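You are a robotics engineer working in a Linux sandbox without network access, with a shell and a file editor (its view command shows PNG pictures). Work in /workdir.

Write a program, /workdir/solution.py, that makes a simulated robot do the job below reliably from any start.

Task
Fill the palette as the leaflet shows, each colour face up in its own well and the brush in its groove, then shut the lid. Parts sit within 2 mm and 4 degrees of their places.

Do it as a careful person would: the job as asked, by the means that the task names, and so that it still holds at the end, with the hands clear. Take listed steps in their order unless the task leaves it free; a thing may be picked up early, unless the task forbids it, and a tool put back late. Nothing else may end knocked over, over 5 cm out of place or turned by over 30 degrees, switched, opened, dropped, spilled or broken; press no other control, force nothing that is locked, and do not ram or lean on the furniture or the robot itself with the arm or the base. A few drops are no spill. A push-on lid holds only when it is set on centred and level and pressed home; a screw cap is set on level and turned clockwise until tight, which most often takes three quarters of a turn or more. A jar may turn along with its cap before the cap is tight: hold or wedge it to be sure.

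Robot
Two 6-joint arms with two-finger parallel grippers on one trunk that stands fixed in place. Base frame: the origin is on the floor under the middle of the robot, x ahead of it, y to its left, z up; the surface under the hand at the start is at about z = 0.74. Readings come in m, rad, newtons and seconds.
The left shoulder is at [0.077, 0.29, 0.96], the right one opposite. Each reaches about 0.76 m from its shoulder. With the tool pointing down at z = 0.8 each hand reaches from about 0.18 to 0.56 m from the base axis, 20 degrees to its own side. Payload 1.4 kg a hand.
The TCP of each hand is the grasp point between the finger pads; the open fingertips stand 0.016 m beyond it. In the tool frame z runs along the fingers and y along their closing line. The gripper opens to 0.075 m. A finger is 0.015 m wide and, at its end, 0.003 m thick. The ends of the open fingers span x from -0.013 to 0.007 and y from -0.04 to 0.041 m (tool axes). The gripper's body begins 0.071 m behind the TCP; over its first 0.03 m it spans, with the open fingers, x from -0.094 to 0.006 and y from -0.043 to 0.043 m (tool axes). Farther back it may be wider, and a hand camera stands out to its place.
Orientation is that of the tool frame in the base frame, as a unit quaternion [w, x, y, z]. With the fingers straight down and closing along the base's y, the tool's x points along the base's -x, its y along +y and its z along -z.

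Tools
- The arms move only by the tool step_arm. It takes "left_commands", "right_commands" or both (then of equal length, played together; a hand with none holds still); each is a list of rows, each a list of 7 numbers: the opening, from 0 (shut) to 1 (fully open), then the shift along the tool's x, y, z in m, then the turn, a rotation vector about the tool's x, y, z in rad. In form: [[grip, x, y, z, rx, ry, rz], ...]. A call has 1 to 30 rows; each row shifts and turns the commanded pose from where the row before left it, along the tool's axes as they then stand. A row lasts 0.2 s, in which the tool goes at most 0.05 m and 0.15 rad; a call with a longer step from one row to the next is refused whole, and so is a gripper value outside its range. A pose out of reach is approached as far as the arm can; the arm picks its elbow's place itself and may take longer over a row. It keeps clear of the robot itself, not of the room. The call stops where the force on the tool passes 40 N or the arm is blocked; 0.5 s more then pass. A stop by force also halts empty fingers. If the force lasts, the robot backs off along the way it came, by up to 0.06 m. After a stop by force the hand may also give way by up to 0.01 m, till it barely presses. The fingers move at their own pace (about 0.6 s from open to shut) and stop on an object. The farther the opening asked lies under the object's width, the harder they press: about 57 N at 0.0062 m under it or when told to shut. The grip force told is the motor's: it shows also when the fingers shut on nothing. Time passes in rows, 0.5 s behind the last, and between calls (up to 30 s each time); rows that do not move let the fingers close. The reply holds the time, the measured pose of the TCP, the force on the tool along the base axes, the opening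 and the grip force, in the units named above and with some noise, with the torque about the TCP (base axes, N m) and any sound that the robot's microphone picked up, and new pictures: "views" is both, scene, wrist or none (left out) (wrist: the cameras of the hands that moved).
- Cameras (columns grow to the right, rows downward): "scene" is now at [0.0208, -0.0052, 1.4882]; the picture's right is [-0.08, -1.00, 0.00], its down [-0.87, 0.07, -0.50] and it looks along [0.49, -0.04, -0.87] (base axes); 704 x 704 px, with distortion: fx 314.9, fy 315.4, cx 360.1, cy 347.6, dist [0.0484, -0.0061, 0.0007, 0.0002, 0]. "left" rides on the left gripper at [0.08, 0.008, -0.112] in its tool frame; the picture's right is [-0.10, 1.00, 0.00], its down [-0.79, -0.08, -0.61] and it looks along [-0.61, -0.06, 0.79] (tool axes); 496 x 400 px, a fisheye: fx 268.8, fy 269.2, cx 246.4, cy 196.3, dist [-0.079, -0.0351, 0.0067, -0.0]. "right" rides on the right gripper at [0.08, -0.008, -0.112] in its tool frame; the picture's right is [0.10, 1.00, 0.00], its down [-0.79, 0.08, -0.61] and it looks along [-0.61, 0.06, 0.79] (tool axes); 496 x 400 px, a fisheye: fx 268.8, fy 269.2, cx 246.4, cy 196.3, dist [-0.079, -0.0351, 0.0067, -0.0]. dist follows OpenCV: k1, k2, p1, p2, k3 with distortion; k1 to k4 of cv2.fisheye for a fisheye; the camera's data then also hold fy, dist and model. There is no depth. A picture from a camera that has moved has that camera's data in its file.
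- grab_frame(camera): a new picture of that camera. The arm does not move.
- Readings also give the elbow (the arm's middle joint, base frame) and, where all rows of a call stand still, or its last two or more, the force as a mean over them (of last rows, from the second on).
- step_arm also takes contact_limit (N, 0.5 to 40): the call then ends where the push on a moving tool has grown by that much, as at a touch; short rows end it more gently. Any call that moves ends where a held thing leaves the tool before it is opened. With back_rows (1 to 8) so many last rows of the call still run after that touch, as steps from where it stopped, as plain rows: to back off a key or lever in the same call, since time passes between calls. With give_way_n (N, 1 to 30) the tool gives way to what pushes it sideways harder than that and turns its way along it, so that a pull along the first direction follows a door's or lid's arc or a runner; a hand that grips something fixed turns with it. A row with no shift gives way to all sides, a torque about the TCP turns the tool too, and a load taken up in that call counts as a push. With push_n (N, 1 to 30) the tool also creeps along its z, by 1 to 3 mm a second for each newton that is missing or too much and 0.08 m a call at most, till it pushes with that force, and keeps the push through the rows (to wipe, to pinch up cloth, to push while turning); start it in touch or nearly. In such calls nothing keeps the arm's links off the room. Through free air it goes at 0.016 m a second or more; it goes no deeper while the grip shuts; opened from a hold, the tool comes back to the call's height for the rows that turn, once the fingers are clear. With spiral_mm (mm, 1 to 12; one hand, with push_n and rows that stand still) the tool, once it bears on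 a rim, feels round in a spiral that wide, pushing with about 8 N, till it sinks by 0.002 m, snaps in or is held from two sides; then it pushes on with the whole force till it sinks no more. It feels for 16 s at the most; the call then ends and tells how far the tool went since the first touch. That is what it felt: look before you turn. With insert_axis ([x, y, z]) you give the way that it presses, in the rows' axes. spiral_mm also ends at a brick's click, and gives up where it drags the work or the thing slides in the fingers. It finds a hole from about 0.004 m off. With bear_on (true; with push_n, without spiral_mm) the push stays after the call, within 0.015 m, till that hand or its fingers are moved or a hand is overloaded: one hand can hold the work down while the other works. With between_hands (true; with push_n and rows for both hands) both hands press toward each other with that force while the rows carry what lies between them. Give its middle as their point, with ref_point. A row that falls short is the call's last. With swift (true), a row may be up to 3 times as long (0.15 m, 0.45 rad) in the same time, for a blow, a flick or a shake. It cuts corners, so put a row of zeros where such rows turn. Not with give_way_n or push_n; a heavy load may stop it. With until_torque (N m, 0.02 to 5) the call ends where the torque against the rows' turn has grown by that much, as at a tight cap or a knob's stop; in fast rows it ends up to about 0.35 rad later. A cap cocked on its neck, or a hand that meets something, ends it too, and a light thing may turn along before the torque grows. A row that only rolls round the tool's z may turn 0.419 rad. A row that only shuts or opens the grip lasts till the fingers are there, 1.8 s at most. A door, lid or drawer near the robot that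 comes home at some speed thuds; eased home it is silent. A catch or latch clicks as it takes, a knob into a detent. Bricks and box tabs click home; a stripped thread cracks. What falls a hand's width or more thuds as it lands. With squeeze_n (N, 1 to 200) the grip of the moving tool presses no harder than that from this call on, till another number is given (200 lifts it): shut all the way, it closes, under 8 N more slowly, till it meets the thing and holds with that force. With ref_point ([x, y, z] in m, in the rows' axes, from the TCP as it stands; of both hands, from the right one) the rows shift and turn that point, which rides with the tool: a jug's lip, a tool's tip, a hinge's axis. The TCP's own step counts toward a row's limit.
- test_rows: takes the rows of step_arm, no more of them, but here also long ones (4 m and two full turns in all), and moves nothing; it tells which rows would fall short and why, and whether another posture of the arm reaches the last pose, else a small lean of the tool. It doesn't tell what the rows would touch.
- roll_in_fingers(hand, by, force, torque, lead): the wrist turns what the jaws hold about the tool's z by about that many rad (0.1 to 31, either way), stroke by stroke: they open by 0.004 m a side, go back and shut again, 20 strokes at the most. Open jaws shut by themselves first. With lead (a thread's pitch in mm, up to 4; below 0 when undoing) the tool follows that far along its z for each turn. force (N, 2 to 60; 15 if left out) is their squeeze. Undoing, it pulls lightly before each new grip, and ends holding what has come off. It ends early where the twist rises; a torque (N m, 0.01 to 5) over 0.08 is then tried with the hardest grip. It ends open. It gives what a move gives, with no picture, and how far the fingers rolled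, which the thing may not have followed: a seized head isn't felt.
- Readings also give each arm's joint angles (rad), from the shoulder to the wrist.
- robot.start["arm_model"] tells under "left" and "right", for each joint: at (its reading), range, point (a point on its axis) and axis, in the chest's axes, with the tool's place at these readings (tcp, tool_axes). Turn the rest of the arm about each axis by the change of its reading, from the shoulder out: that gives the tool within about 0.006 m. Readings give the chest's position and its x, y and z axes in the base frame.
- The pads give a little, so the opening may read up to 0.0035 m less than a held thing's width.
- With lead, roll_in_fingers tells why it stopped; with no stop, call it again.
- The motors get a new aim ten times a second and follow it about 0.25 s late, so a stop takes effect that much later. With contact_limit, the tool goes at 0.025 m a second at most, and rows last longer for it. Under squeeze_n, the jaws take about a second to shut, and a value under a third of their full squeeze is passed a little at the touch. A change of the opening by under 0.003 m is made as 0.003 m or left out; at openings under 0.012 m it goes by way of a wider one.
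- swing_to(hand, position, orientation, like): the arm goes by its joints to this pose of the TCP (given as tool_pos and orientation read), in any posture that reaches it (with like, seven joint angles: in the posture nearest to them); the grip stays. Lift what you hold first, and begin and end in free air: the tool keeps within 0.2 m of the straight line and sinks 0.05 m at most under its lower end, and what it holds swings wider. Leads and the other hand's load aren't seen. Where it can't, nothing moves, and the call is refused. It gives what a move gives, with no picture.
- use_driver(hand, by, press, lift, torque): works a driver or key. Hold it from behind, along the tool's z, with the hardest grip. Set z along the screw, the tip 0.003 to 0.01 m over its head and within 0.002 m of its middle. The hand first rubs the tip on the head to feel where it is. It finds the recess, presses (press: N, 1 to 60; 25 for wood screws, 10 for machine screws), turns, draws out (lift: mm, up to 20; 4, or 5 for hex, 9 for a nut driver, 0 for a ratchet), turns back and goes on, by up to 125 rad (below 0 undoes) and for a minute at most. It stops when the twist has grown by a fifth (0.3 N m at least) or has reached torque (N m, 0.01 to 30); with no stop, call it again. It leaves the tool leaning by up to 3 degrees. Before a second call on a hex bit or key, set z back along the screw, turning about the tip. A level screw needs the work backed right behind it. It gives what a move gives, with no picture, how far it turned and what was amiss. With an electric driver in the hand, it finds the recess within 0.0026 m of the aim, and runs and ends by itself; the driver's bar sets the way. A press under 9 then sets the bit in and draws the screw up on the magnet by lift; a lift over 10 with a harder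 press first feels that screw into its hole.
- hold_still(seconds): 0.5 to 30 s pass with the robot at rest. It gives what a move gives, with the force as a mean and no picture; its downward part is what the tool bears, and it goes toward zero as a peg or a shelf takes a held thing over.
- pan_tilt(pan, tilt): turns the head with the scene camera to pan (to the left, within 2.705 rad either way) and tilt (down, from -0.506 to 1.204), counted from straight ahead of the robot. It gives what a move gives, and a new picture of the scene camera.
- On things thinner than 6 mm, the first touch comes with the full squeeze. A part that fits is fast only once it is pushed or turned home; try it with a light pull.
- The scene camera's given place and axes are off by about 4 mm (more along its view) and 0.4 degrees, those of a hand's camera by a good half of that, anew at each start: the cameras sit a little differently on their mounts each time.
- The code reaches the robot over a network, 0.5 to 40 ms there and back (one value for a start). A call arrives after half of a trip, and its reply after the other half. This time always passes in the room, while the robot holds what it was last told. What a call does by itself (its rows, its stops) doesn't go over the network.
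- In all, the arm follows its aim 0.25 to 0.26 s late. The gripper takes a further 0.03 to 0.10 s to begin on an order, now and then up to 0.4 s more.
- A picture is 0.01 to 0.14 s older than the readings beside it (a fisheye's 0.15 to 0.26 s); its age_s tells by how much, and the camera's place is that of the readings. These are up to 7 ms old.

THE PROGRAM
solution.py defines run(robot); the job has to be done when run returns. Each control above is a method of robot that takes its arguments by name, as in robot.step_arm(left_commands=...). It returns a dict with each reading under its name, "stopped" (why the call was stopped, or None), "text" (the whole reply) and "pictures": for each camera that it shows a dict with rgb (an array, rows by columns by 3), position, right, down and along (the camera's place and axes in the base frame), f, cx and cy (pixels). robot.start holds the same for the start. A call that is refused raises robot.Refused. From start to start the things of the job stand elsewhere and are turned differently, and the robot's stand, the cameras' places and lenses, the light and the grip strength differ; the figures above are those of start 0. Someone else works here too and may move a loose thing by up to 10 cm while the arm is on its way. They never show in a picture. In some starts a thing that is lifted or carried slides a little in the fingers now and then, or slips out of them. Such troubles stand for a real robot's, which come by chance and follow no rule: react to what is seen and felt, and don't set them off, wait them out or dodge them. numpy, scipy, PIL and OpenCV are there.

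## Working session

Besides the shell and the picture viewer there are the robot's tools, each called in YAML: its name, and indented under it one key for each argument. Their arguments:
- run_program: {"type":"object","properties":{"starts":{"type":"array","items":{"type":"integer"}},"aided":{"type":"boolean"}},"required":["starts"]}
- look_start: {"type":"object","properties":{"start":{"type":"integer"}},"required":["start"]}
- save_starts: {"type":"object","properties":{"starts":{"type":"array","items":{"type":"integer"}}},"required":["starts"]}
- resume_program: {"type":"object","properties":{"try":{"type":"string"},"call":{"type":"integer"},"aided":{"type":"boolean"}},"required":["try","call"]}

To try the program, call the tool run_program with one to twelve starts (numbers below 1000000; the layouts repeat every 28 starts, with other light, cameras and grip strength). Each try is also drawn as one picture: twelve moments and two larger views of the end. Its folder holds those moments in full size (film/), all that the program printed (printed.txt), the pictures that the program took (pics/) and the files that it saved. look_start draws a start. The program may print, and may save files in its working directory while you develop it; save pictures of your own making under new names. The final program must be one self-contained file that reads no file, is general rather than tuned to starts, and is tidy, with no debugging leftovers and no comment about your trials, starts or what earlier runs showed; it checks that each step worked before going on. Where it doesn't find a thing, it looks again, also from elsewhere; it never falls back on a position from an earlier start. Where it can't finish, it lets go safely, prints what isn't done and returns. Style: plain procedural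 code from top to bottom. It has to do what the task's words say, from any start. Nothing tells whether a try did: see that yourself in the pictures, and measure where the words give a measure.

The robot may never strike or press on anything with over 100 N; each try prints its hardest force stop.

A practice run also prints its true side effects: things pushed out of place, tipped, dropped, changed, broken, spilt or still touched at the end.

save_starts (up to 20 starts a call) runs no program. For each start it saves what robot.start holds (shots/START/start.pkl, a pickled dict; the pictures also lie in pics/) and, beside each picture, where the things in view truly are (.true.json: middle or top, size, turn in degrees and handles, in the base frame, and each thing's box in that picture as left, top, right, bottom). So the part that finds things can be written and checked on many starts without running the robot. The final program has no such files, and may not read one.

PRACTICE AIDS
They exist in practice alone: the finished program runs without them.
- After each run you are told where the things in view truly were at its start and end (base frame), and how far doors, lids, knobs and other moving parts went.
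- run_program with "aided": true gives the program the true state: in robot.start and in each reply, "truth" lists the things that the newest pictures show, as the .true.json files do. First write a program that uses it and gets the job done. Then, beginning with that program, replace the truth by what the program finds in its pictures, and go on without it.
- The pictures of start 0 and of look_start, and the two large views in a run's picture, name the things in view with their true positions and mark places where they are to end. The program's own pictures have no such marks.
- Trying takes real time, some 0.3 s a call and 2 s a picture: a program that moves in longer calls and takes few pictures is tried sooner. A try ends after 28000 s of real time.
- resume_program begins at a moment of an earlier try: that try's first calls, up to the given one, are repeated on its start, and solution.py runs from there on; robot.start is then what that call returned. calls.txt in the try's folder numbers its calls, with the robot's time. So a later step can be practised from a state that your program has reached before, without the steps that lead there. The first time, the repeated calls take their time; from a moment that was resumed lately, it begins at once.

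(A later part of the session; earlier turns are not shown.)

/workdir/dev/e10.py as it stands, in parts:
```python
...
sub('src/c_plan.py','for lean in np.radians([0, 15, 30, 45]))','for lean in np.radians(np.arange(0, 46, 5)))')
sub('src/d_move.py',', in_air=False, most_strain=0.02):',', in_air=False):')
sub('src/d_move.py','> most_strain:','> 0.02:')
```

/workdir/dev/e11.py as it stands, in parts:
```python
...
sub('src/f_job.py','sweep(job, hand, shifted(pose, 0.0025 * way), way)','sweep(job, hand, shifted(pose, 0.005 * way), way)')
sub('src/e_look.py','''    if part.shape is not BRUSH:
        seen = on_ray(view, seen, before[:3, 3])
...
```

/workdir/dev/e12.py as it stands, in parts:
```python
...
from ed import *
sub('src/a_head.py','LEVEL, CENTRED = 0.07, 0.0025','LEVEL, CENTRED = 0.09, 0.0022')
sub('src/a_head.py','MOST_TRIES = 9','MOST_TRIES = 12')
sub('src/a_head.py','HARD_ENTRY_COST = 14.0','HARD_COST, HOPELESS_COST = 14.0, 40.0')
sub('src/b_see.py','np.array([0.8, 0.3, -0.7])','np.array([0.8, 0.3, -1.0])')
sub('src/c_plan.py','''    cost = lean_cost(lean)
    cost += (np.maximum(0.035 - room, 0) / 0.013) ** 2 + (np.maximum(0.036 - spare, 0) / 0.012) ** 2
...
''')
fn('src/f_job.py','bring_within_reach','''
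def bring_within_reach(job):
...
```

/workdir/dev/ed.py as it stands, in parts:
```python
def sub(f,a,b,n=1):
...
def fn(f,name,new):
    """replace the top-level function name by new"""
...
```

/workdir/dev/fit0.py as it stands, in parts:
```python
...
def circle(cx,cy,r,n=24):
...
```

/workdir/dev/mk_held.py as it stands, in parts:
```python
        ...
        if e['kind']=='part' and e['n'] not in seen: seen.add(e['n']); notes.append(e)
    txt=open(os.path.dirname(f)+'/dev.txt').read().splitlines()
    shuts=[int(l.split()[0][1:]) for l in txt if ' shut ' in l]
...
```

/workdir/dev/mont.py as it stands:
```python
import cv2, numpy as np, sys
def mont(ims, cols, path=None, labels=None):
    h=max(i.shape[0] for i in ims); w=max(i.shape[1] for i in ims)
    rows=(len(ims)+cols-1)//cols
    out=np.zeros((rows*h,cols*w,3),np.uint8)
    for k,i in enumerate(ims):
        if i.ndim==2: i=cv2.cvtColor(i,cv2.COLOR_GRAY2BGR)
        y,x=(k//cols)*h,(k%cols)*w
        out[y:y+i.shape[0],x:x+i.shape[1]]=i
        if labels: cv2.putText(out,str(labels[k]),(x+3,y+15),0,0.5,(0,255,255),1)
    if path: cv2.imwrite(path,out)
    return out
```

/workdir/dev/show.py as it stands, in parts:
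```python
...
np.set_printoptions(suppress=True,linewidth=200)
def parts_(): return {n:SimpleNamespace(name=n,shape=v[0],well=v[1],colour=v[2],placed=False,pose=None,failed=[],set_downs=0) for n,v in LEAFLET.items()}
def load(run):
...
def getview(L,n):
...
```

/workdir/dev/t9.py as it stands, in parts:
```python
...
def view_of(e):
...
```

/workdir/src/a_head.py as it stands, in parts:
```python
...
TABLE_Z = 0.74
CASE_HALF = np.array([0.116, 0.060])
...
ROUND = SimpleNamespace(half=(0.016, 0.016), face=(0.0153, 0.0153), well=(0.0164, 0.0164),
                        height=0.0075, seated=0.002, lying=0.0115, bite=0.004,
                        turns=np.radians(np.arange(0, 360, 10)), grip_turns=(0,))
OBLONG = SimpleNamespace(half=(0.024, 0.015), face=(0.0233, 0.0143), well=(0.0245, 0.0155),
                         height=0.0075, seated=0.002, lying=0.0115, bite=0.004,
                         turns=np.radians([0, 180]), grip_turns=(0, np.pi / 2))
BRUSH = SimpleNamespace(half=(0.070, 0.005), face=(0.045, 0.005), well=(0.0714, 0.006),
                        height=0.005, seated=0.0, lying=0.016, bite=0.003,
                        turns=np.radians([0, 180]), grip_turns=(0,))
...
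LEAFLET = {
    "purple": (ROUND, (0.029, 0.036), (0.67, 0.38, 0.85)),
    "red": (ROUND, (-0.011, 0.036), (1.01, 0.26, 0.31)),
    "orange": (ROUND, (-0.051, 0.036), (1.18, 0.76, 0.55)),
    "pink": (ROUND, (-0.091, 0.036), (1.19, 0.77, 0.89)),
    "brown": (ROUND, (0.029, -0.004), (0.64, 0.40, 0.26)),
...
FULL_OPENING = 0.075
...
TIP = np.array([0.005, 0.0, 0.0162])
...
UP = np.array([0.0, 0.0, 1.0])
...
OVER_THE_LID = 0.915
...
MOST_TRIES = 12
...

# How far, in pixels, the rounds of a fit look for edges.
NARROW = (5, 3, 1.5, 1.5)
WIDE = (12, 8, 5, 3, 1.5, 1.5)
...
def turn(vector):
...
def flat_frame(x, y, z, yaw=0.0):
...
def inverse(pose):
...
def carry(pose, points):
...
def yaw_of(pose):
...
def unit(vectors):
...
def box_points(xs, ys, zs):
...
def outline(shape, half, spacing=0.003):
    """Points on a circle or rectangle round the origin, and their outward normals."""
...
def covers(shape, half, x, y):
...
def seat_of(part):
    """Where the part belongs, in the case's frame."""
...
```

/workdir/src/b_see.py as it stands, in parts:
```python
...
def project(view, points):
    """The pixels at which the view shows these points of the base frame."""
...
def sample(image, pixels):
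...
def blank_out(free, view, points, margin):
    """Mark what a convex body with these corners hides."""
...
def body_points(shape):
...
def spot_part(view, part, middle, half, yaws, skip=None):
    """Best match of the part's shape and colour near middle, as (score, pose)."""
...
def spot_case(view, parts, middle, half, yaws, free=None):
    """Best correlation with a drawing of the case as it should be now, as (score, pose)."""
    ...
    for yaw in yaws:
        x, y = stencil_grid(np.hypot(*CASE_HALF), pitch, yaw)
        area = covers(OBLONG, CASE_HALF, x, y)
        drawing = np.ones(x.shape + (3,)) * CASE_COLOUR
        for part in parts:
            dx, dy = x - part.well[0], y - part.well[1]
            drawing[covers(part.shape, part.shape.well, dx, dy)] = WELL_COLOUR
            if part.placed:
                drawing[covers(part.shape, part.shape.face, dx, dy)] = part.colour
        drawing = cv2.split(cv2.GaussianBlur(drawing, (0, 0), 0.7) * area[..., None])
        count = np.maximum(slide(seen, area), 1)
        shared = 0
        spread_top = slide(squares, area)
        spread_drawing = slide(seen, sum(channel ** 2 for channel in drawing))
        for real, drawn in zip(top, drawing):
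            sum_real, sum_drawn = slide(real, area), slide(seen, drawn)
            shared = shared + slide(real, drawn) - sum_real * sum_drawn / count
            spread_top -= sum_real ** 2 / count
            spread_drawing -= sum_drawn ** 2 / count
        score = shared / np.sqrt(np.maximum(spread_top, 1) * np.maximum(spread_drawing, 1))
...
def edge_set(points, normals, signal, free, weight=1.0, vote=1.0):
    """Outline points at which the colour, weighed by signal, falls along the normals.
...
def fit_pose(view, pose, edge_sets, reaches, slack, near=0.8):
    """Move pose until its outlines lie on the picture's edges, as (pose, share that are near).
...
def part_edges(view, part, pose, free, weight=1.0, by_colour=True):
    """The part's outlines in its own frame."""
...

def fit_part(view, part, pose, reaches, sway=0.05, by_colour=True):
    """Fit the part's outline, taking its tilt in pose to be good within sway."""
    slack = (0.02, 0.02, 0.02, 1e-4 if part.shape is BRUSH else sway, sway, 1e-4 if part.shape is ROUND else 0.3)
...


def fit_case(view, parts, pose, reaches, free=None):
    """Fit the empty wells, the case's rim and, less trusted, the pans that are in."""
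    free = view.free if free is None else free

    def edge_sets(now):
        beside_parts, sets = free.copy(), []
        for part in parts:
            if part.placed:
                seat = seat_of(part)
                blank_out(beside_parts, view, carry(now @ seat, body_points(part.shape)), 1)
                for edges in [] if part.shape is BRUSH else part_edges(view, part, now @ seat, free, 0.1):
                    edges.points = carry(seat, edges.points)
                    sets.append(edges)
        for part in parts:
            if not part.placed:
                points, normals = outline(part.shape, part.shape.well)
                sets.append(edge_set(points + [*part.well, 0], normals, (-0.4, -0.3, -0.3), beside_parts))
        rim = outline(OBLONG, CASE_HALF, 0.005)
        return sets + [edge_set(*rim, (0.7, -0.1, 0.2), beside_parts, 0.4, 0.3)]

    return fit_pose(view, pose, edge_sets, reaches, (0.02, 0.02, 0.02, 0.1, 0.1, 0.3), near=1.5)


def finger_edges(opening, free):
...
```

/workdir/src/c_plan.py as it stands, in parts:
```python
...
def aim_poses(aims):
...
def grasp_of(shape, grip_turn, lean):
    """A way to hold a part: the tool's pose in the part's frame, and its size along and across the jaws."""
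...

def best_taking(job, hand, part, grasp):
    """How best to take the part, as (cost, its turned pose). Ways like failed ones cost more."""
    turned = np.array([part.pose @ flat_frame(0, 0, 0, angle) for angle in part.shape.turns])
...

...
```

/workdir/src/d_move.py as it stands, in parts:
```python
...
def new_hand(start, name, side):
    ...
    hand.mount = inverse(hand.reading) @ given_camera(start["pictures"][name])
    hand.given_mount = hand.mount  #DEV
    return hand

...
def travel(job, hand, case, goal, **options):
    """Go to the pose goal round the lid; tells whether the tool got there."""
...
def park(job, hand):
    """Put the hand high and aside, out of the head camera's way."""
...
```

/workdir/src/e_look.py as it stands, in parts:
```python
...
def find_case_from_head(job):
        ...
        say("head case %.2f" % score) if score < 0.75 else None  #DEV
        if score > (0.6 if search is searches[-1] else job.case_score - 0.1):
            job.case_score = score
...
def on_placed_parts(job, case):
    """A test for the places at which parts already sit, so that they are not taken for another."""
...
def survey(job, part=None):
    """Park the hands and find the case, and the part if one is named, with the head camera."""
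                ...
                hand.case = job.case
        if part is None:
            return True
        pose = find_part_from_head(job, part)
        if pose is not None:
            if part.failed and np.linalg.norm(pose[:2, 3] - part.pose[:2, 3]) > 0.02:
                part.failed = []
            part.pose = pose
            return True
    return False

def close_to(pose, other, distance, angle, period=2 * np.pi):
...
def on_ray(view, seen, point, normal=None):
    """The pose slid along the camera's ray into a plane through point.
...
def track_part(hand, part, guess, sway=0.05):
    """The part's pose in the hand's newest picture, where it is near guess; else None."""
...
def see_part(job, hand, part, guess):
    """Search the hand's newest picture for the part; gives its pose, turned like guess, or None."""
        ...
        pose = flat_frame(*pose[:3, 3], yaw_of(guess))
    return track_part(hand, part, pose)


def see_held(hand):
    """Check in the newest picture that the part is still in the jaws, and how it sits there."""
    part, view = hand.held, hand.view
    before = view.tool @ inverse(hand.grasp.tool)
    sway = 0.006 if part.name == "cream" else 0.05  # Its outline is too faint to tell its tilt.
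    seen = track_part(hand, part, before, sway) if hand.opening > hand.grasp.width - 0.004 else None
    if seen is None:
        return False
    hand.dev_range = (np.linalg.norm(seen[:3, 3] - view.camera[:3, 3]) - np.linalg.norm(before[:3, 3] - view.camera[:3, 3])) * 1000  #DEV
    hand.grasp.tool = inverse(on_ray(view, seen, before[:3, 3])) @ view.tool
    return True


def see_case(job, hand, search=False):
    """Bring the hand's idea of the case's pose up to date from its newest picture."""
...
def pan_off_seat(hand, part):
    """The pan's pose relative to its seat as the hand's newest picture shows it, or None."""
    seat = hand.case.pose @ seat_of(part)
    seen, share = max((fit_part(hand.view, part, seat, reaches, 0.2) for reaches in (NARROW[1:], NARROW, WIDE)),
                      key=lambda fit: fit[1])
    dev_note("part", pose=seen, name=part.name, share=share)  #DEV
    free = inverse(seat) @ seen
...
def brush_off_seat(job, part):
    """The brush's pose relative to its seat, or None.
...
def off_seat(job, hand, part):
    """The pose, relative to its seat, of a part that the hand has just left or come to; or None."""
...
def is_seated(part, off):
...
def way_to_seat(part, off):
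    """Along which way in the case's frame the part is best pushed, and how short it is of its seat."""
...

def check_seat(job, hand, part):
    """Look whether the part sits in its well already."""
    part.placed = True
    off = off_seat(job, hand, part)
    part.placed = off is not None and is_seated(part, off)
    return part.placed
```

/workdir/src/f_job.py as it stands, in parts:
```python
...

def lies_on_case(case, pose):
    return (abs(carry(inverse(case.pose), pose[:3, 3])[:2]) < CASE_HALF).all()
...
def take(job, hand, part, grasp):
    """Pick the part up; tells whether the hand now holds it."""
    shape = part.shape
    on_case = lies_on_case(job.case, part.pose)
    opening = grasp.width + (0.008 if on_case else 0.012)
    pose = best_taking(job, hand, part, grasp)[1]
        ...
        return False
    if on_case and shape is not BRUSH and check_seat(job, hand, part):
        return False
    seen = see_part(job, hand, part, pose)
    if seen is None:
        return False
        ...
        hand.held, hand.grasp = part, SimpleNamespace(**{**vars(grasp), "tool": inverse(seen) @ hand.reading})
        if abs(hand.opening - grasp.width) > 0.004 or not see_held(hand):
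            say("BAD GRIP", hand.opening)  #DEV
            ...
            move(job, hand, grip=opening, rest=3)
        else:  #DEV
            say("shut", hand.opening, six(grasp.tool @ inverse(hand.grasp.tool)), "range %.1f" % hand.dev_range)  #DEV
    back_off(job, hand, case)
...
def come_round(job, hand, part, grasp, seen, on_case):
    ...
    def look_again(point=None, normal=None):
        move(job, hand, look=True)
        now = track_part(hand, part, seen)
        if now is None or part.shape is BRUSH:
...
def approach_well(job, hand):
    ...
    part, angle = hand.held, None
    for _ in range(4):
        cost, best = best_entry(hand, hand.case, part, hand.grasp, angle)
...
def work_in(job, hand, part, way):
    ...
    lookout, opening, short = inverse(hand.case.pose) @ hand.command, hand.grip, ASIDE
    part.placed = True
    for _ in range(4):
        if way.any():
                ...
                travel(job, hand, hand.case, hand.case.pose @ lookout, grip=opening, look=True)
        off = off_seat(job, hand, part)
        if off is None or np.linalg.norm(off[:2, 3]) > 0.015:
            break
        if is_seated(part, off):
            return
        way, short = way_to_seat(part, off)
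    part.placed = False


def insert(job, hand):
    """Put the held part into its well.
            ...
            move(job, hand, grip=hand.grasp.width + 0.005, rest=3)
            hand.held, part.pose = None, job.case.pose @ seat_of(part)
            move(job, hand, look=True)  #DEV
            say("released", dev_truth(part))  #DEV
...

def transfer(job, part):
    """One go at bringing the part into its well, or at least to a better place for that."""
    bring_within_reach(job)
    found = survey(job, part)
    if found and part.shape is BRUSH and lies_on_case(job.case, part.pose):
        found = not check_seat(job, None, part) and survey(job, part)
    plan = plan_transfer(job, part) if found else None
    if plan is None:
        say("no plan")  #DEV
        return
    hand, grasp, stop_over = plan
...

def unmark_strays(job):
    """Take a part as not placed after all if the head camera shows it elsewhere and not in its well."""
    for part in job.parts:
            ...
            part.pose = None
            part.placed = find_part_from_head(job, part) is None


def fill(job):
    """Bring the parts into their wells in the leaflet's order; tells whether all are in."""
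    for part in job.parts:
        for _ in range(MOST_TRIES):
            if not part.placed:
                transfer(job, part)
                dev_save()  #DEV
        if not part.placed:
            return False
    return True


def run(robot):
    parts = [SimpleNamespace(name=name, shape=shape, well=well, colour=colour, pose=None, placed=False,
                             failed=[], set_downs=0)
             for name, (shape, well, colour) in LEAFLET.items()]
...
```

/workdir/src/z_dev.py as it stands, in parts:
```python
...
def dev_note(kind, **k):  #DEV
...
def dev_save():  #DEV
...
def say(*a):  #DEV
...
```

View /workdir/view/a.png

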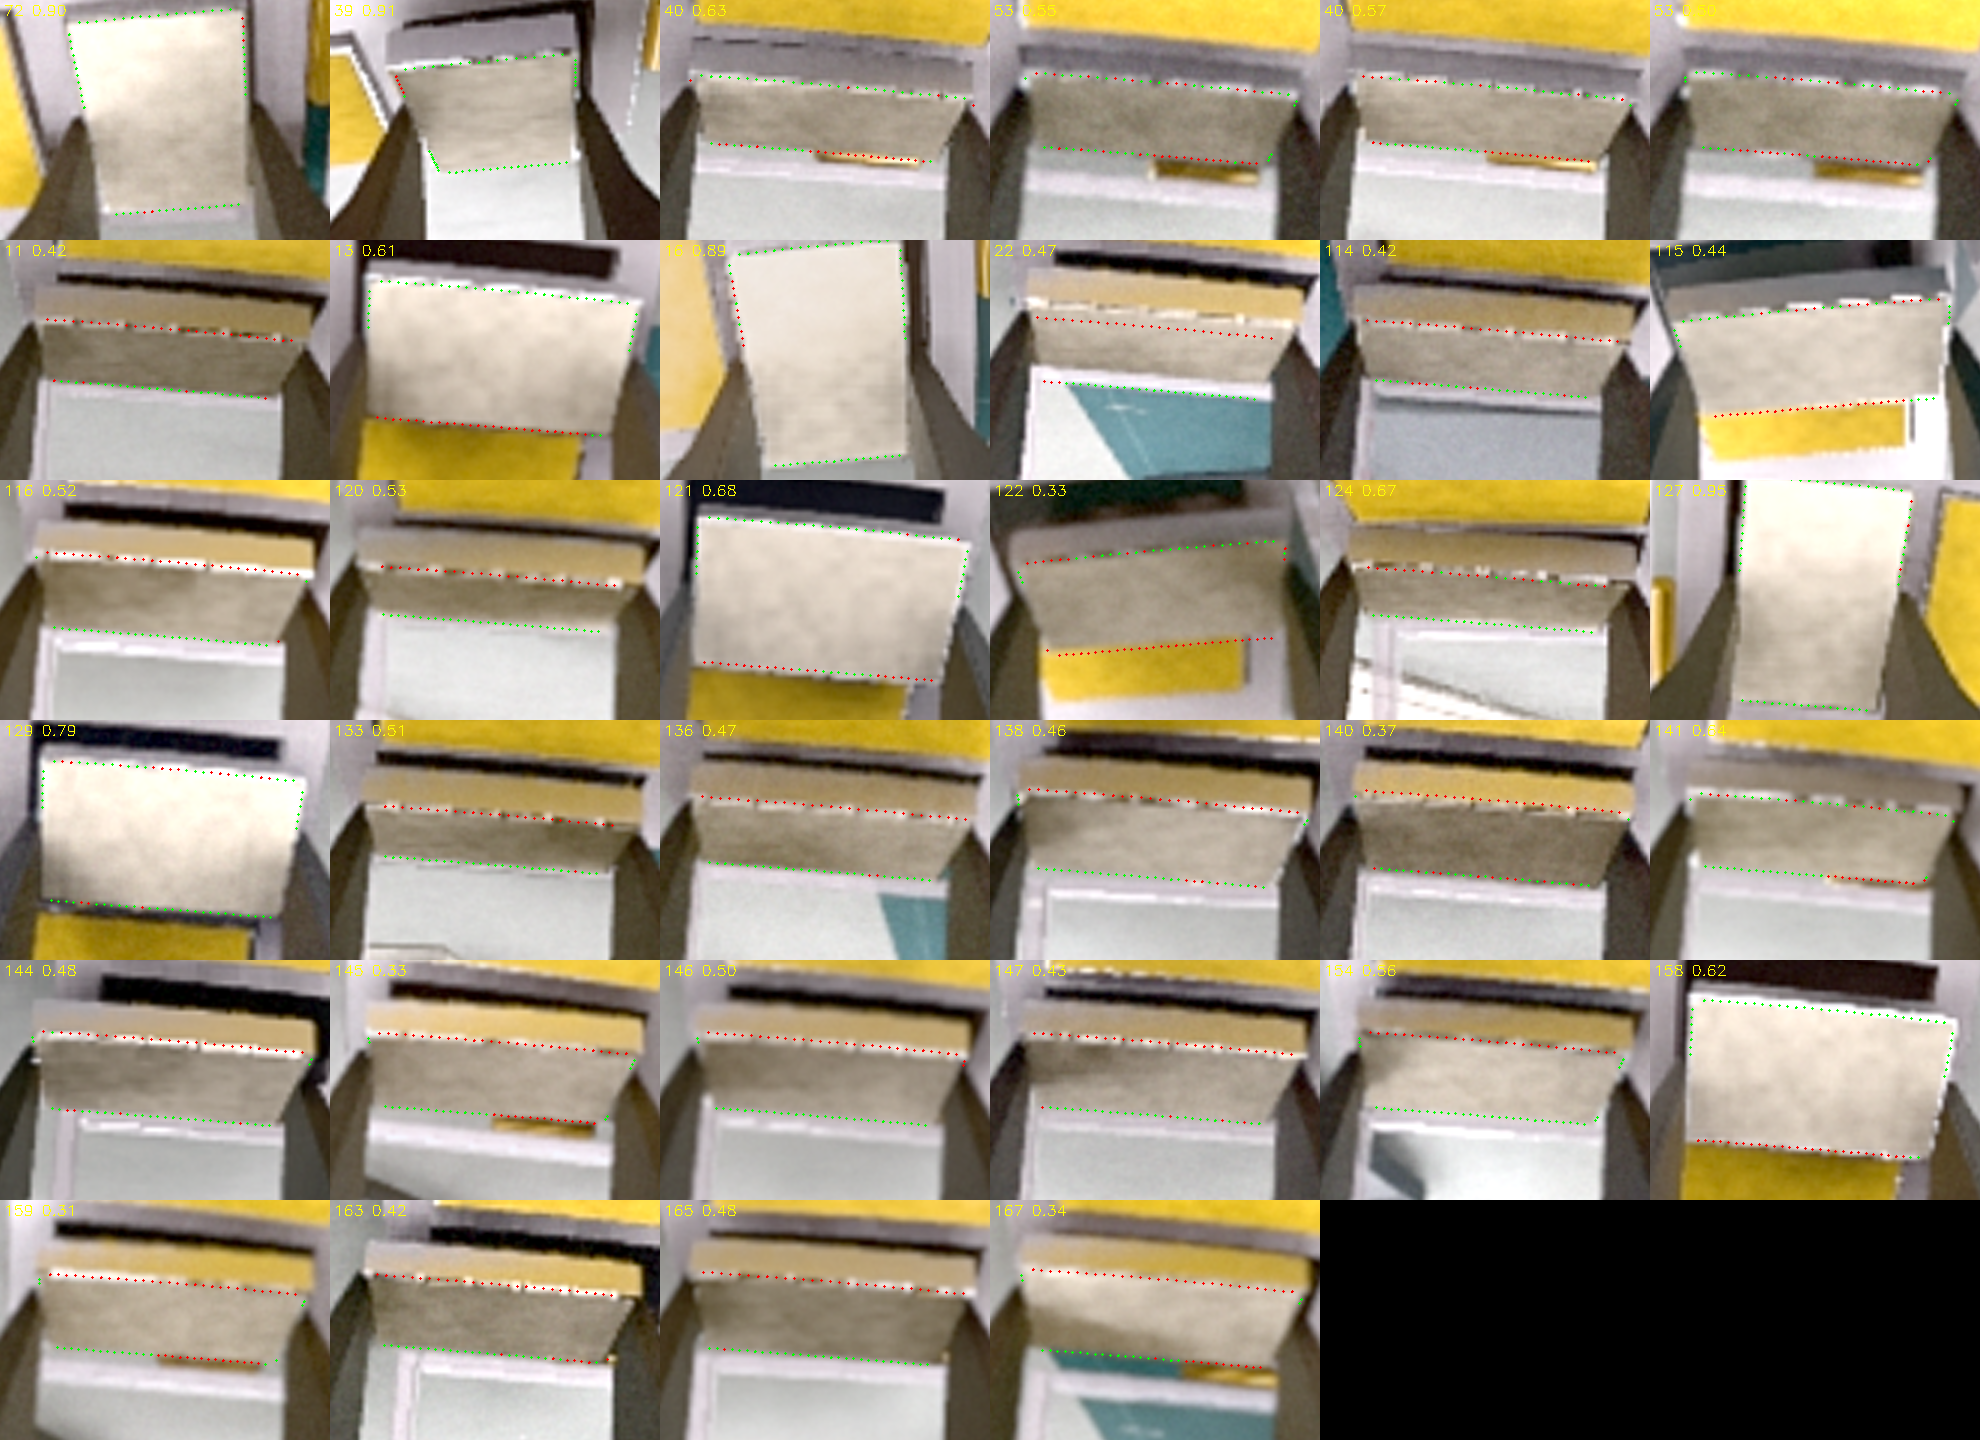

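```bash
cd /workdir && cat > dev/t12.py <<'E'
import sys; sys.path.insert(0,'dev')
from show import *
import os,re
names=list(LEAFLET); R={n:([],[]) for n in names}; F=[]
def level(v,case,p):
    inner=outline(p.shape,np.multiply(p.shape.well,.5))[0]
    return np.median(sample(v.rgb,project(v,carry(case@seat_of(p),inner))[None]).max(-1))
for f in sorted(glob.glob('runs/02[2-5]*/log.pkl')):
    L=pickle.load(open(f,'rb')); txt=open(os.path.dirname(f)+'/dev.txt').read().splitlines(); done=set(); pose=None
    for l in txt:
        m=re.match(r'#(\d+) head (\w+) ',l)
        if not m or m[2] not in ('purple','brown','yellow','cream','brush') or m[2] in done: continue
        done.add(m[2]); v=getview(L,int(m[1])); P=parts_(); k=names.index(m[2])
        for n in names[:k]: P[n].placed=True
        s,pose=spot_case(v,P.values(),(0.45,0,.751),(.25,.4),np.radians(np.arange(0,360,5))) if pose is None or m[2]=='brush' else spot_case(v,P.values(),pose[:3,3],(.1,.1),yaw_of(pose)+np.radians([-20,-15,-10,-5,0,5,10,15,20]))
        q=fit_case(v,P.values(),pose,(3,2,1.5))[0]; q=flat_frame(*q[:2,3],.751,yaw_of(q))
        for i,n in enumerate(names): R[n][i<k].append(level(v,q,P[n]))
        if m[2]=='brush':
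            fr=v.free.copy(); blank_out(fr,v,carry(q,box_points([-.116,.116],[-.06,.06],[0])),0)
            s1=spot_case(v,P.values(),(0.45,0,.751),(.25,.4),np.radians(np.arange(0,360,5)),fr)[0]
            P['brush'].placed=True; s2=spot_case(v,P.values(),(0.45,0,.751),(.25,.4),np.radians(np.arange(0,360,5)),fr)[0]
            F.append((s,s1,s2))
for n in names: print(n,'empty',np.percentile(R[n][0],[0,50,95,100]).round(2),'full',np.percentile(R[n][1] or [0],[0,5,50,100]).round(2))
print(np.percentile(F,[0,10,50,90,100],axis=0).round(2))
E
time python dev/t12.py
```

```text
purple empty [0.23 0.29 0.41 0.5 ] full [0.7  0.75 0.81 0.95]
red empty [0.23 0.27 0.38 0.45] full [0.83 0.92 1.   1.05]
orange empty [0.25 0.3  0.41 0.46] full [1.04 1.06 1.17 1.27]
pink empty [0.25 0.29 0.39 0.46] full [1.04 1.06 1.18 1.27]
brown empty [0.22 0.27 0.4  0.46] full [0.57 0.59 0.65 0.75]
blue empty [0.21 0.26 0.35 0.4 ] full [0.79 0.81 0.9  1.04]
teal empty [0.23 0.27 0.38 0.42] full [0.71 0.72 0.8  0.9 ]
green empty [0.22 0.27 0.37 0.47] full [0.81 0.83 0.88 0.97]
yellow empty [0.26 0.31 0.38 0.45] full [1.06 1.06 1.18 1.3 ]
cream empty [0.22 0.27 0.35 0.42] full [1.07 1.08 1.21 1.32]
brush empty [0.19 0.33 0.51 0.83] full [0. 0. 0. 0.]
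[[0.85 0.4  0.36]
 [0.86 0.41 0.38]
 [0.9  0.44 0.41]
 [0.93 0.48 0.43]
 [0.94 0.5  0.54]]
real	8m32.388s
user	8m24.484s
sys	0m1.881s
```

```bash
cd /workdir && cp -r src old/src_025 && cat > dev/e13.py <<'E'
import sys; sys.path.insert(0,'dev')
from ed import *
fn('src/b_see.py','fit_part','''def loose_slack(shape, sway=0.05):
    """The doubt of a lying part's pose, whose tilt is good within sway."""
    return np.array([0.02, 0.02, 0.02, 1e-4 if shape is BRUSH else sway, sway, 1e-4 if shape is ROUND else 0.3])


def held_slack(part, grasp):
    """The doubt of a held part's pose: it can only slide along the flat jaws and swing between them."""
    swing = 0.006 if part.name == "cream" else 0.05  # Its outline is too faint to tell its tilt.
    across = bool(grasp.turn)
    return np.r_[np.roll([0.005, 0.0005], across), 0.005, np.roll([0.005, swing], across), 0.005]


def fit_part(view, part, pose, reaches, slack, by_colour=True):
    return fit_pose(view, pose, lambda now: part_edges(view, part, now, view.free, 1.0, by_colour), reaches, slack)
''')
fn('src/b_see.py','fit_case','''def fit_case(view, parts, pose, reaches, free=None):
    """Fit the empty wells, the case's rim and, less trusted, the pans that are in."""
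    free = view.free if free is None else free

    def edge_sets(now):
        beside_parts, sets = free.copy(), []
        for part in parts:
            if part.placed or part.loose:
                seat = seat_of(part)
                blank_out(beside_parts, view, carry(now @ seat, body_points(part.shape)), 1 + 3 * part.loose)
            if part.placed and part.shape is not BRUSH:
                for edges in part_edges(view, part, now @ seat, free, 0.1):
                    edges.points = carry(seat, edges.points)
                    sets.append(edges)
        for part in parts:
            if not (part.placed or part.loose):
                points, normals = outline(part.shape, part.shape.well)
                sets.append(edge_set(points + [*part.well, 0], normals, (-0.4, -0.3, -0.3), beside_parts))
        rim = outline(OBLONG, CASE_HALF, 0.005)
        return sets + [edge_set(*rim, (0.7, -0.1, 0.2), beside_parts, 0.4, 0.3)]

    return fit_pose(view, pose, edge_sets, reaches, (0.02, 0.02, 0.02, 0.1, 0.1, 0.3), near=1.5)
''')
sub('src/b_see.py','''                drawing[covers(part.shape, part.shape.face, dx, dy)] = part.colour
''','''                drawing[covers(part.shape, part.shape.face, dx, dy)] = part.colour
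            if part.loose:
                area &= ~covers(part.shape, np.add(part.shape.well, 0.004), dx, dy)
''')
sub('src/c_plan.py','''def best_taking(''','''def between_jaws(grasp, tool):
    """The nearest pose of the tool in the held part's frame that the shut jaws allow."""
    forward, left, _ = turn(UP * grasp.turn).T
    tip = carry(tool, TIP)
    return aim_poses([*(tip - left * (left @ tip)), grasp.turn, np.arctan2(forward @ tool[:3, 2], -tool[2, 2]), 0])[0]


def best_taking(''')
fn('src/e_look.py','track_part','''def track_part(hand, part, guess, slack):
    """The part's pose in the hand's newest picture, where it is near guess; else None."""
    fits = [fit_part(hand.view, part, guess, NARROW, slack),
            fit_part(hand.view, part, guess, NARROW, slack, by_colour=False),
            fit_part(hand.view, part, guess, WIDE, slack)]
    dev_pick = np.argmax([share - doubt for (_, share), doubt in zip(fits, (0, 0.15, 0.1))])  #DEV
    pose, share = fits[np.argmax([share - doubt for (_, share), doubt in zip(fits, (0, 0.15, 0.1))])]
    dev_note("part", pose=pose, name=part.name, share=share)  #DEV
    say("FIT", part.name, dev_pick, np.round([s for _, s in fits], 2)) if share < 0.7 or dev_pick else None  #DEV
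    return pose if share > 0.55 else None
''')
sub('src/e_look.py','    return track_part(hand, part, pose)\n','    return track_part(hand, part, pose, loose_slack(part.shape))\n')
sub('src/f_job.py','track_part(hand, part, seen)','track_part(hand, part, seen, loose_slack(part.shape))')
fn('src/e_look.py','see_held','''def see_held(hand):
    """Check that the part is still in the jaws, and see in the newest picture how it sits there."""
    part, grasp, view = hand.held, hand.grasp, hand.view
    if hand.opening < grasp.width - 0.004:
        return False
    grasp.tool = between_jaws(grasp, grasp.tool)
    before = view.tool @ inverse(grasp.tool)
    seen = track_part(hand, part, before, held_slack(part, grasp))
    if seen is not None:
        hand.dev_range = (np.linalg.norm(seen[:3, 3] - view.camera[:3, 3]) - np.linalg.norm(before[:3, 3] - view.camera[:3, 3])) * 1000  #DEV
        grasp.tool = between_jaws(grasp, inverse(on_ray(view, seen, before[:3, 3])) @ view.tool)
    return seen is not None or part.name == "cream"  # In the gripper's shadow its outline may not show.
''')
sub('src/e_look.py','''    seen, share = max((fit_part(hand.view, part, seat, reaches, 0.2) for reaches in (NARROW[1:], NARROW, WIDE)),
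                      key=lambda fit: fit[1])
''','''    fits = [fit_part(hand.view, part, seat, reaches, loose_slack(part.shape, 0.2))
            for reaches in (NARROW[1:], NARROW, WIDE)]
    seen, share = max(fits, key=lambda fit: fit[1])
''')
E
python dev/e13.py && sed -i 's/placed=False,pose=None/placed=False,loose=False,pose=None/' dev/show.py && cat > dev/t13.py <<'E'
import sys; sys.path.insert(0,'dev')
from t9 import *
import show
show.say=lambda *a:None; LOG=[]; show.dev_note=lambda k,**kw:LOG.append(kw['share'])
for grp in (['cream'],['yellow'],['brush'],['purple','pink','brown','green']):
    S=[];D=[];A=[];N=0;E=[]
    for h in H:
        if h['name'] not in grp: continue
        p=P[h['name']]; gt=np.pi/2 if h['op']>.04 else 0
        g=grasp_of(p.shape,gt,0); eye=h['seq'][0][0]['mount'][:3,3]
        rel=inverse(h['pre_tool'])@h['pre']; old0=inverse(h['seq'][0][0]['reading'])@h['seq'][0][1]
        rel[:3,3]=eye+unit(rel[:3,3]-eye)*np.linalg.norm(np.array([.005,0,.0122])-eye); g.tool=inverse(rel)
        r=[]
        for e,q,s in h['seq']:
            hand=SimpleNamespace(held=p,grasp=g,view=view_of(e),opening=e['op']); ok=see_held(hand); N+=LOG[-1]<=.55; S.append(LOG[-1])
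            rel=inverse(g.tool); r.append((rel[0,3]*1000,np.degrees(np.arctan2(rel[0,2],-rel[2,2]))))
            o=inverse(e['reading'])@q; o=eye+unit(o[:3,3]-eye)*np.linalg.norm(rel[:3,3]-eye); E.append((rel[0,3]-o[0])*1000)
        r=np.array(r); D+=list(abs(r[:,0]-np.median(r[:,0]))); A+=list(abs(r[:,1]-np.median(r[:,1])))
    print(grp[0],len(S),'unseen',N,'share',np.percentile(S,[0,2,10,50]).round(2),'dev',np.percentile(D,[50,90,98,100]).round(2),'tilt',np.percentile(A,[50,90,98,100]).round(1),'vs old',np.percentile(E,[0,2,50,98,100]).round(2))
E
time python dev/t13.py
```

```text
cream 308 unseen 22 share [0.44 0.49 0.6  0.82] dev [0.06 0.35 0.73 1.57] tilt [0.1 0.4 0.6 0.8] vs old [-3.12 -1.29 -0.    0.82  2.35]
yellow 249 unseen 0 share [0.81 0.84 0.95 1.  ] dev [0.02 0.18 0.3  0.37] tilt [0.1 0.6 1.5 2.5] vs old [-0.07 -0.03 -0.    0.02  0.04]
brush 162 unseen 0 share [0.68 0.9  0.95 0.98] dev [0.04 0.21 0.31 0.5 ] tilt [0.2 1.1 1.9 2.7] vs old [-0.28 -0.08  0.    0.14  0.47]
purple 760 unseen 0 share [0.65 0.79 0.88 1.  ] dev [0.03 0.11 0.26 2.16] tilt [0.2 1.  2.3 9.3] vs old [-0.35 -0.11 -0.01  0.07  0.24]
real	1m27.858s
user	1m20.294s
sys	0m3.852s
```

```bash
cd /workdir && cat > dev/e14.py <<'E'
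import sys; sys.path.insert(0,'dev')
from ed import *
sub('src/d_move.py','''    hand.given_mount = hand.mount  #DEV
''','''    hand.given_mount = hand.mount; hand.dev_range = 0  #DEV
''')
sub('src/e_look.py','score > (0.6 if search','score > (0.55 if search')
fn('src/e_look.py','find_part_from_head','''def well_is_empty(job, part):
    """Whether the head camera's newest picture shows the dark floor of the part's well."""
    line = np.outer(np.linspace(-0.5, 0.5, 9), [part.shape.well[0], 0, 0])
    colours = sample(job.scene.rgb, project(job.scene, carry(job.case.pose @ seat_of(part), line))[None])
    return np.median(colours.max(-1)) < (0.35 + max(part.colour)) / 2


def find_part_from_head(job, part):
    """The part's pose in the head camera's newest picture, or None."""
    level, skip = TABLE_Z + part.shape.lying, on_placed_parts(job, job.case)
    if part.loose and not well_is_empty(job, part):
        seat = job.case.pose @ seat_of(part)
        score, pose = spot_part(job.scene, part, seat[:3, 3], (0.015, 0.015), ALL_YAWS, skip)
        say("head at well", part.name, "%.2f" % score)  #DEV
        return pose if score > 0.5 else seat
    score, pose = spot_part(job.scene, part, (0.43, 0, level), (0.25, 0.6), ALL_YAWS, skip)
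    if part.pose is not None:
        near_score, near_pose = spot_part(job.scene, part, (*part.pose[:2, 3], level), (0.03, 0.03), ALL_YAWS, skip)
        if near_score + 0.25 > score:
            score, pose = near_score + 0.1, near_pose
    say("head", part.name, "%.2f" % score, None if pose is None else pose[:2, 3].round(3))  #DEV
    return pose if score > 0.35 else None


def find_part_from_hands(job, part):
    """The part's pose as the hand cameras show it from several places over the table, or None."""
    best_score, best = 0.45, None
    for hand in job.hands:
        for x, y, yaw, lean in ((0.33, 0.42, 0.3, 0.1), (0.45, 0.38, 0.0, 0.5), (0.47, 0.16, -0.3, 0.5),
                                (0.44, 0.02, -0.6, 0.5), (0.3, 0.1, -0.6, 0.1)):
            lookout = aim_poses([x, y * hand.side, OVER_THE_LID, yaw * hand.side, lean, 0])[0]
            if travel(job, hand, job.case, lookout, grip=FULL_OPENING, look=True):
                see_case(job, hand, search=True)
                below = (*lookout[:2, 3], TABLE_Z + part.shape.lying)
                score, pose = spot_part(hand.view, part, below, (0.17, 0.17), ALL_YAWS, on_placed_parts(job, hand.case))
                say("search", hand.name, "%.2f" % score, None if pose is None else pose[:2, 3].round(3))  #DEV
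                if score > best_score and track_part(hand, part, pose, loose_slack(part.shape)) is not None:
                    best_score, best = score, pose
            else: say("search: not reached", hand.name, x, y)  #DEV
        park(job, hand)
    return best


def note_place(job, part, pose):
    """Take it that the part lies at pose, if that is given; tells whether it is."""
    if pose is None:
        return False
    if part.failed and not close_to(pose, part.pose, 0.02, np.inf):
        part.failed = []
    part.pose = pose
    part.loose = (abs(carry(inverse(job.case.pose), pose[:3, 3])[:2]) < CASE_HALF).all()
    return True
''')
sub('src/e_look.py','''        if part is None:
            return True
        pose = find_part_from_head(job, part)
        if pose is not None:
            if part.failed and np.linalg.norm(pose[:2, 3] - part.pose[:2, 3]) > 0.02:
                part.failed = []
            part.pose = pose
            return True
''','''        if part is None or note_place(job, part, find_part_from_head(job, part)):
            return True
''')
sub('src/a_head.py','''
# How far, in pixels''','''ALL_YAWS = np.radians(np.arange(0, 180, 7.5))

# How far, in pixels''')
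fn('src/e_look.py','off_seat','')
fn('src/e_look.py','check_seat','''def check_seat(job, hand, part):
    """See whether a part that lies on the case sits in its well; gives its pose relative to its seat, or None.

    A pan is judged by the hand's newest picture.
    """
    if part.shape is BRUSH:
        off = brush_off_seat(job, part)
    else:
        off = pan_off_seat(hand, part) if see_case(job, hand) else None
    if off is not None and is_seated(part, off):
        part.placed, part.loose = True, False
    return off
''')
fn('src/f_job.py','lies_on_case','')
sub('src/f_job.py','''    shape = part.shape
    on_case = lies_on_case(job.case, part.pose)
''','''    on_case = part.loose
''')
sub('src/f_job.py','''    if on_case and shape is not BRUSH and check_seat(job, hand, part):
        return False
    seen = see_part(job, hand, part, pose)
''','''    if on_case and part.shape is not BRUSH:
        check_seat(job, hand, part)
    seen = None if part.placed else see_part(job, hand, part, pose)
''')
sub('src/f_job.py','''        else:  #DEV
            say("shut",''','''        else:
            part.loose = False
            say("shut",''')
sub('src/f_job.py','''    part.placed = True
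    for _ in range(4):''','''    for _ in range(4):''')
sub('src/f_job.py','''        off = off_seat(job, hand, part)
        if off is None or np.linalg.norm(off[:2, 3]) > 0.015:
            break
        if is_seated(part, off):
            return
        way, short = way_to_seat(part, off)
    part.placed = False
''','''        off = check_seat(job, hand, part)
        if part.placed or off is None or np.linalg.norm(off[:2, 3]) > 0.015:
            return
        way, short = way_to_seat(part, off)
''')
sub('src/f_job.py','''            hand.held, part.pose = None, job.case.pose @ seat_of(part)
''','''            hand.held, part.pose, part.loose = None, job.case.pose @ seat_of(part), True
''')
sub('src/f_job.py','''def transfer(job, part):''','''def transfer(job, part, search):''')
sub('src/f_job.py','''    found = survey(job, part)
    if found and part.shape is BRUSH and lies_on_case(job.case, part.pose):
        found = not check_seat(job, None, part) and survey(job, part)
''','''    found = survey(job, part)
    if search or not found:
        found = note_place(job, part, find_part_from_hands(job, part)) or found
    if found and part.shape is BRUSH and part.loose:
        check_seat(job, None, part)
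        found = not part.placed and survey(job, part)
''')
fn('src/f_job.py','unmark_strays','')
fn('src/f_job.py','fill','''def fill(job):
    """Bring the parts into their wells in the leaflet's order; tells whether all are in."""
    for part in job.parts:
        for go in range(MOST_TRIES):
            if not part.placed:
                transfer(job, part, search=go % 5 == 4)
                dev_save()  #DEV
        if not part.placed:
            return False
    return True
''')
sub('src/f_job.py','''        unmark_strays(job)
''','''        for part in parts:
            if well_is_empty(job, part):
                say("NOT IN WELL?", part.name)  #DEV
                part.placed, part.loose = False, True
''')
sub('src/f_job.py','''pose=None, placed=False,
                             failed=[], set_downs=0)''','''pose=None,
                             placed=False, loose=False, failed=[], set_downs=0)''')
E
python dev/e14.py; cat dev/ed.py; python build.py; cat > dev/t14.py <<'E'
import sys; sys.path.insert(0,'dev')
from show import *
import os,re
R=[]
for f in sorted(glob.glob('runs/02[45]*/log.pkl')):
    L=pickle.load(open(f,'rb')); txt=open(os.path.dirname(f)+'/dev.txt').read().splitlines()
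    ev=[(int(l.split()[0][1:]),l.split()[1]) for l in txt if l.split()[1] in ('released','==')]
    last={}
    for e in L:
        if e['kind']=='case': last[e['n']]=e
    k=0
    for n,e in last.items():
        st=[w for m,w in ev if m<n]
        if not st or st[-1]!='released' or len(e['placed'])<9: continue
        k+=1
        if k>25: break
        v=getview(L,n); P=parts_()
        for x in e['placed'][:-1]: P[x].placed=True
        P[e['placed'][-1]].loose=True
        q,s=fit_case(v,P.values(),e['pose'],NARROW)
        w=[*P[e['placed'][-1]].well,0]; d=carry(inverse(e['pose']),carry(q,w))-w
        R.append((e['share'],s,np.hypot(*d[:2])*1000,d[2]*1000))
        if s<.78 or R[-1][2]>1: print(f.split('/')[1],n,e['placed'][-1],np.round(R[-1],2))
print(len(R)); print(np.percentile(R,[0,2,10,50,90,98,100],axis=0).round(2))
E
time python dev/t14.py
```

```text
def sub(f,a,b,n=1):
    f='/workdir/'+f; s=open(f).read(); assert s.count(a)>=1,(f,a); assert n==0 or s.count(a)==1,('many',f,a); open(f,'w').write(s.replace(a,b))
def fn(f,name,new):
    """replace the top-level function name by new"""
    import re
    f='/workdir/'+f; s=open(f).read(); m=re.search(r'^def %s\(.*?(?=^\S|\Z)'%name,s,re.S|re.M) 
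    m=re.search(r'^def %s\(.*?\n(?=\n\n\S|\Z)'%name,s,re.S|re.M); assert m,name
    open(f,'w').write(s[:m.start()]+new.strip('\n')+'\n'+s[m.end():] if new.strip() else s[:m.start()]+s[m.end():].lstrip('\n'))
1788 lines
024_start115 202 cream [0.9  0.85 2.74 1.44]
024_start120 178 cream [0.68 0.75 0.03 0.02]
024_start120 179 cream [ 0.59  0.66  0.05 -0.03]
024_start129 215 cream [ 0.86  0.98  3.38 -4.33]
024_start129 225 cream [ 0.88  0.98  2.96 -3.75]
025_start145 165 cream [0.74 0.92 1.46 2.15]
025_start147 129 yellow [ 0.73  1.    2.51 -0.19]
025_start158 142 cream [0.67 0.86 1.34 2.05]
025_start158 148 cream [0.7  0.99 1.05 2.02]
025_start159 150 cream [0.66 0.95 2.16 2.13]
025_start159 152 cream [0.64 0.94 2.21 3.13]
025_start159 154 cream [0.63 0.77 1.27 2.11]
025_start159 156 cream [0.62 0.78 1.31 2.22]
025_start167 123 yellow [0.9  1.   1.25 1.25]
365
[[ 0.58  0.66  0.   -4.33]
 [ 0.63  0.82  0.   -0.31]
 [ 0.72  0.89  0.01 -0.09]
 [ 0.92  0.98  0.03  0.  ]
 [ 0.99  1.    0.54  0.29]
 [ 1.    1.    1.33  1.39]
 [ 1.    1.    3.38  3.13]]
real	0m34.380s
user	0m30.367s
sys	0m1.681s
```

```bash
cd /workdir && cat > dev/t15.py <<'E'
import sys; sys.path.insert(0,'dev')
from show import *
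ims=[];nm=[]
for run,n in (('024_start129',215),('024_start115',202),('025_start159',152),('025_start159',154),('024_start120',179),('025_start147',129)):
    L=load(run); e=[e for e in L if e['kind']=='case' and e['n']==n][-1]; v=getview(L,n); P=parts_()
    for x in e['placed'][:-1]: P[x].placed=True
    P[e['placed'][-1]].loose=True
    q,s=fit_case(v,P.values(),e['pose'],NARROW); z=3
    im=cv2.resize(v.picture['rgb'][...,::-1],None,fx=z,fy=z,interpolation=cv2.INTER_CUBIC)
    for pose,c in ((e['pose'],(0,0,255)),(q,(0,255,0))):
        pts=np.vstack([outline(p.shape,p.shape.well)[0]+[*p.well,0] for p in P.values()]+[outline(OBLONG,CASE_HALF,.005)[0]])
        for u in project(v,carry(pose,pts)):
            if np.abs(u).max()<3000: cv2.circle(im,tuple(np.round(((u+.5)*z-.5)*8).astype(int)),8,c,-1,shift=3)
    c=project(v,carry(q,[[.06,0,0]]))[0]; x,y=int(np.clip(c[0]-110,0,276)*z),int(np.clip(c[1]-110,0,180)*z); ims.append(im[y:y+220*z,x:x+220*z]); nm.append(run[9:]+' %d'%n)
mont(ims,3,'/workdir/view/a.png',nm)
E
python dev/t15.py
```

```text
(no output)
```

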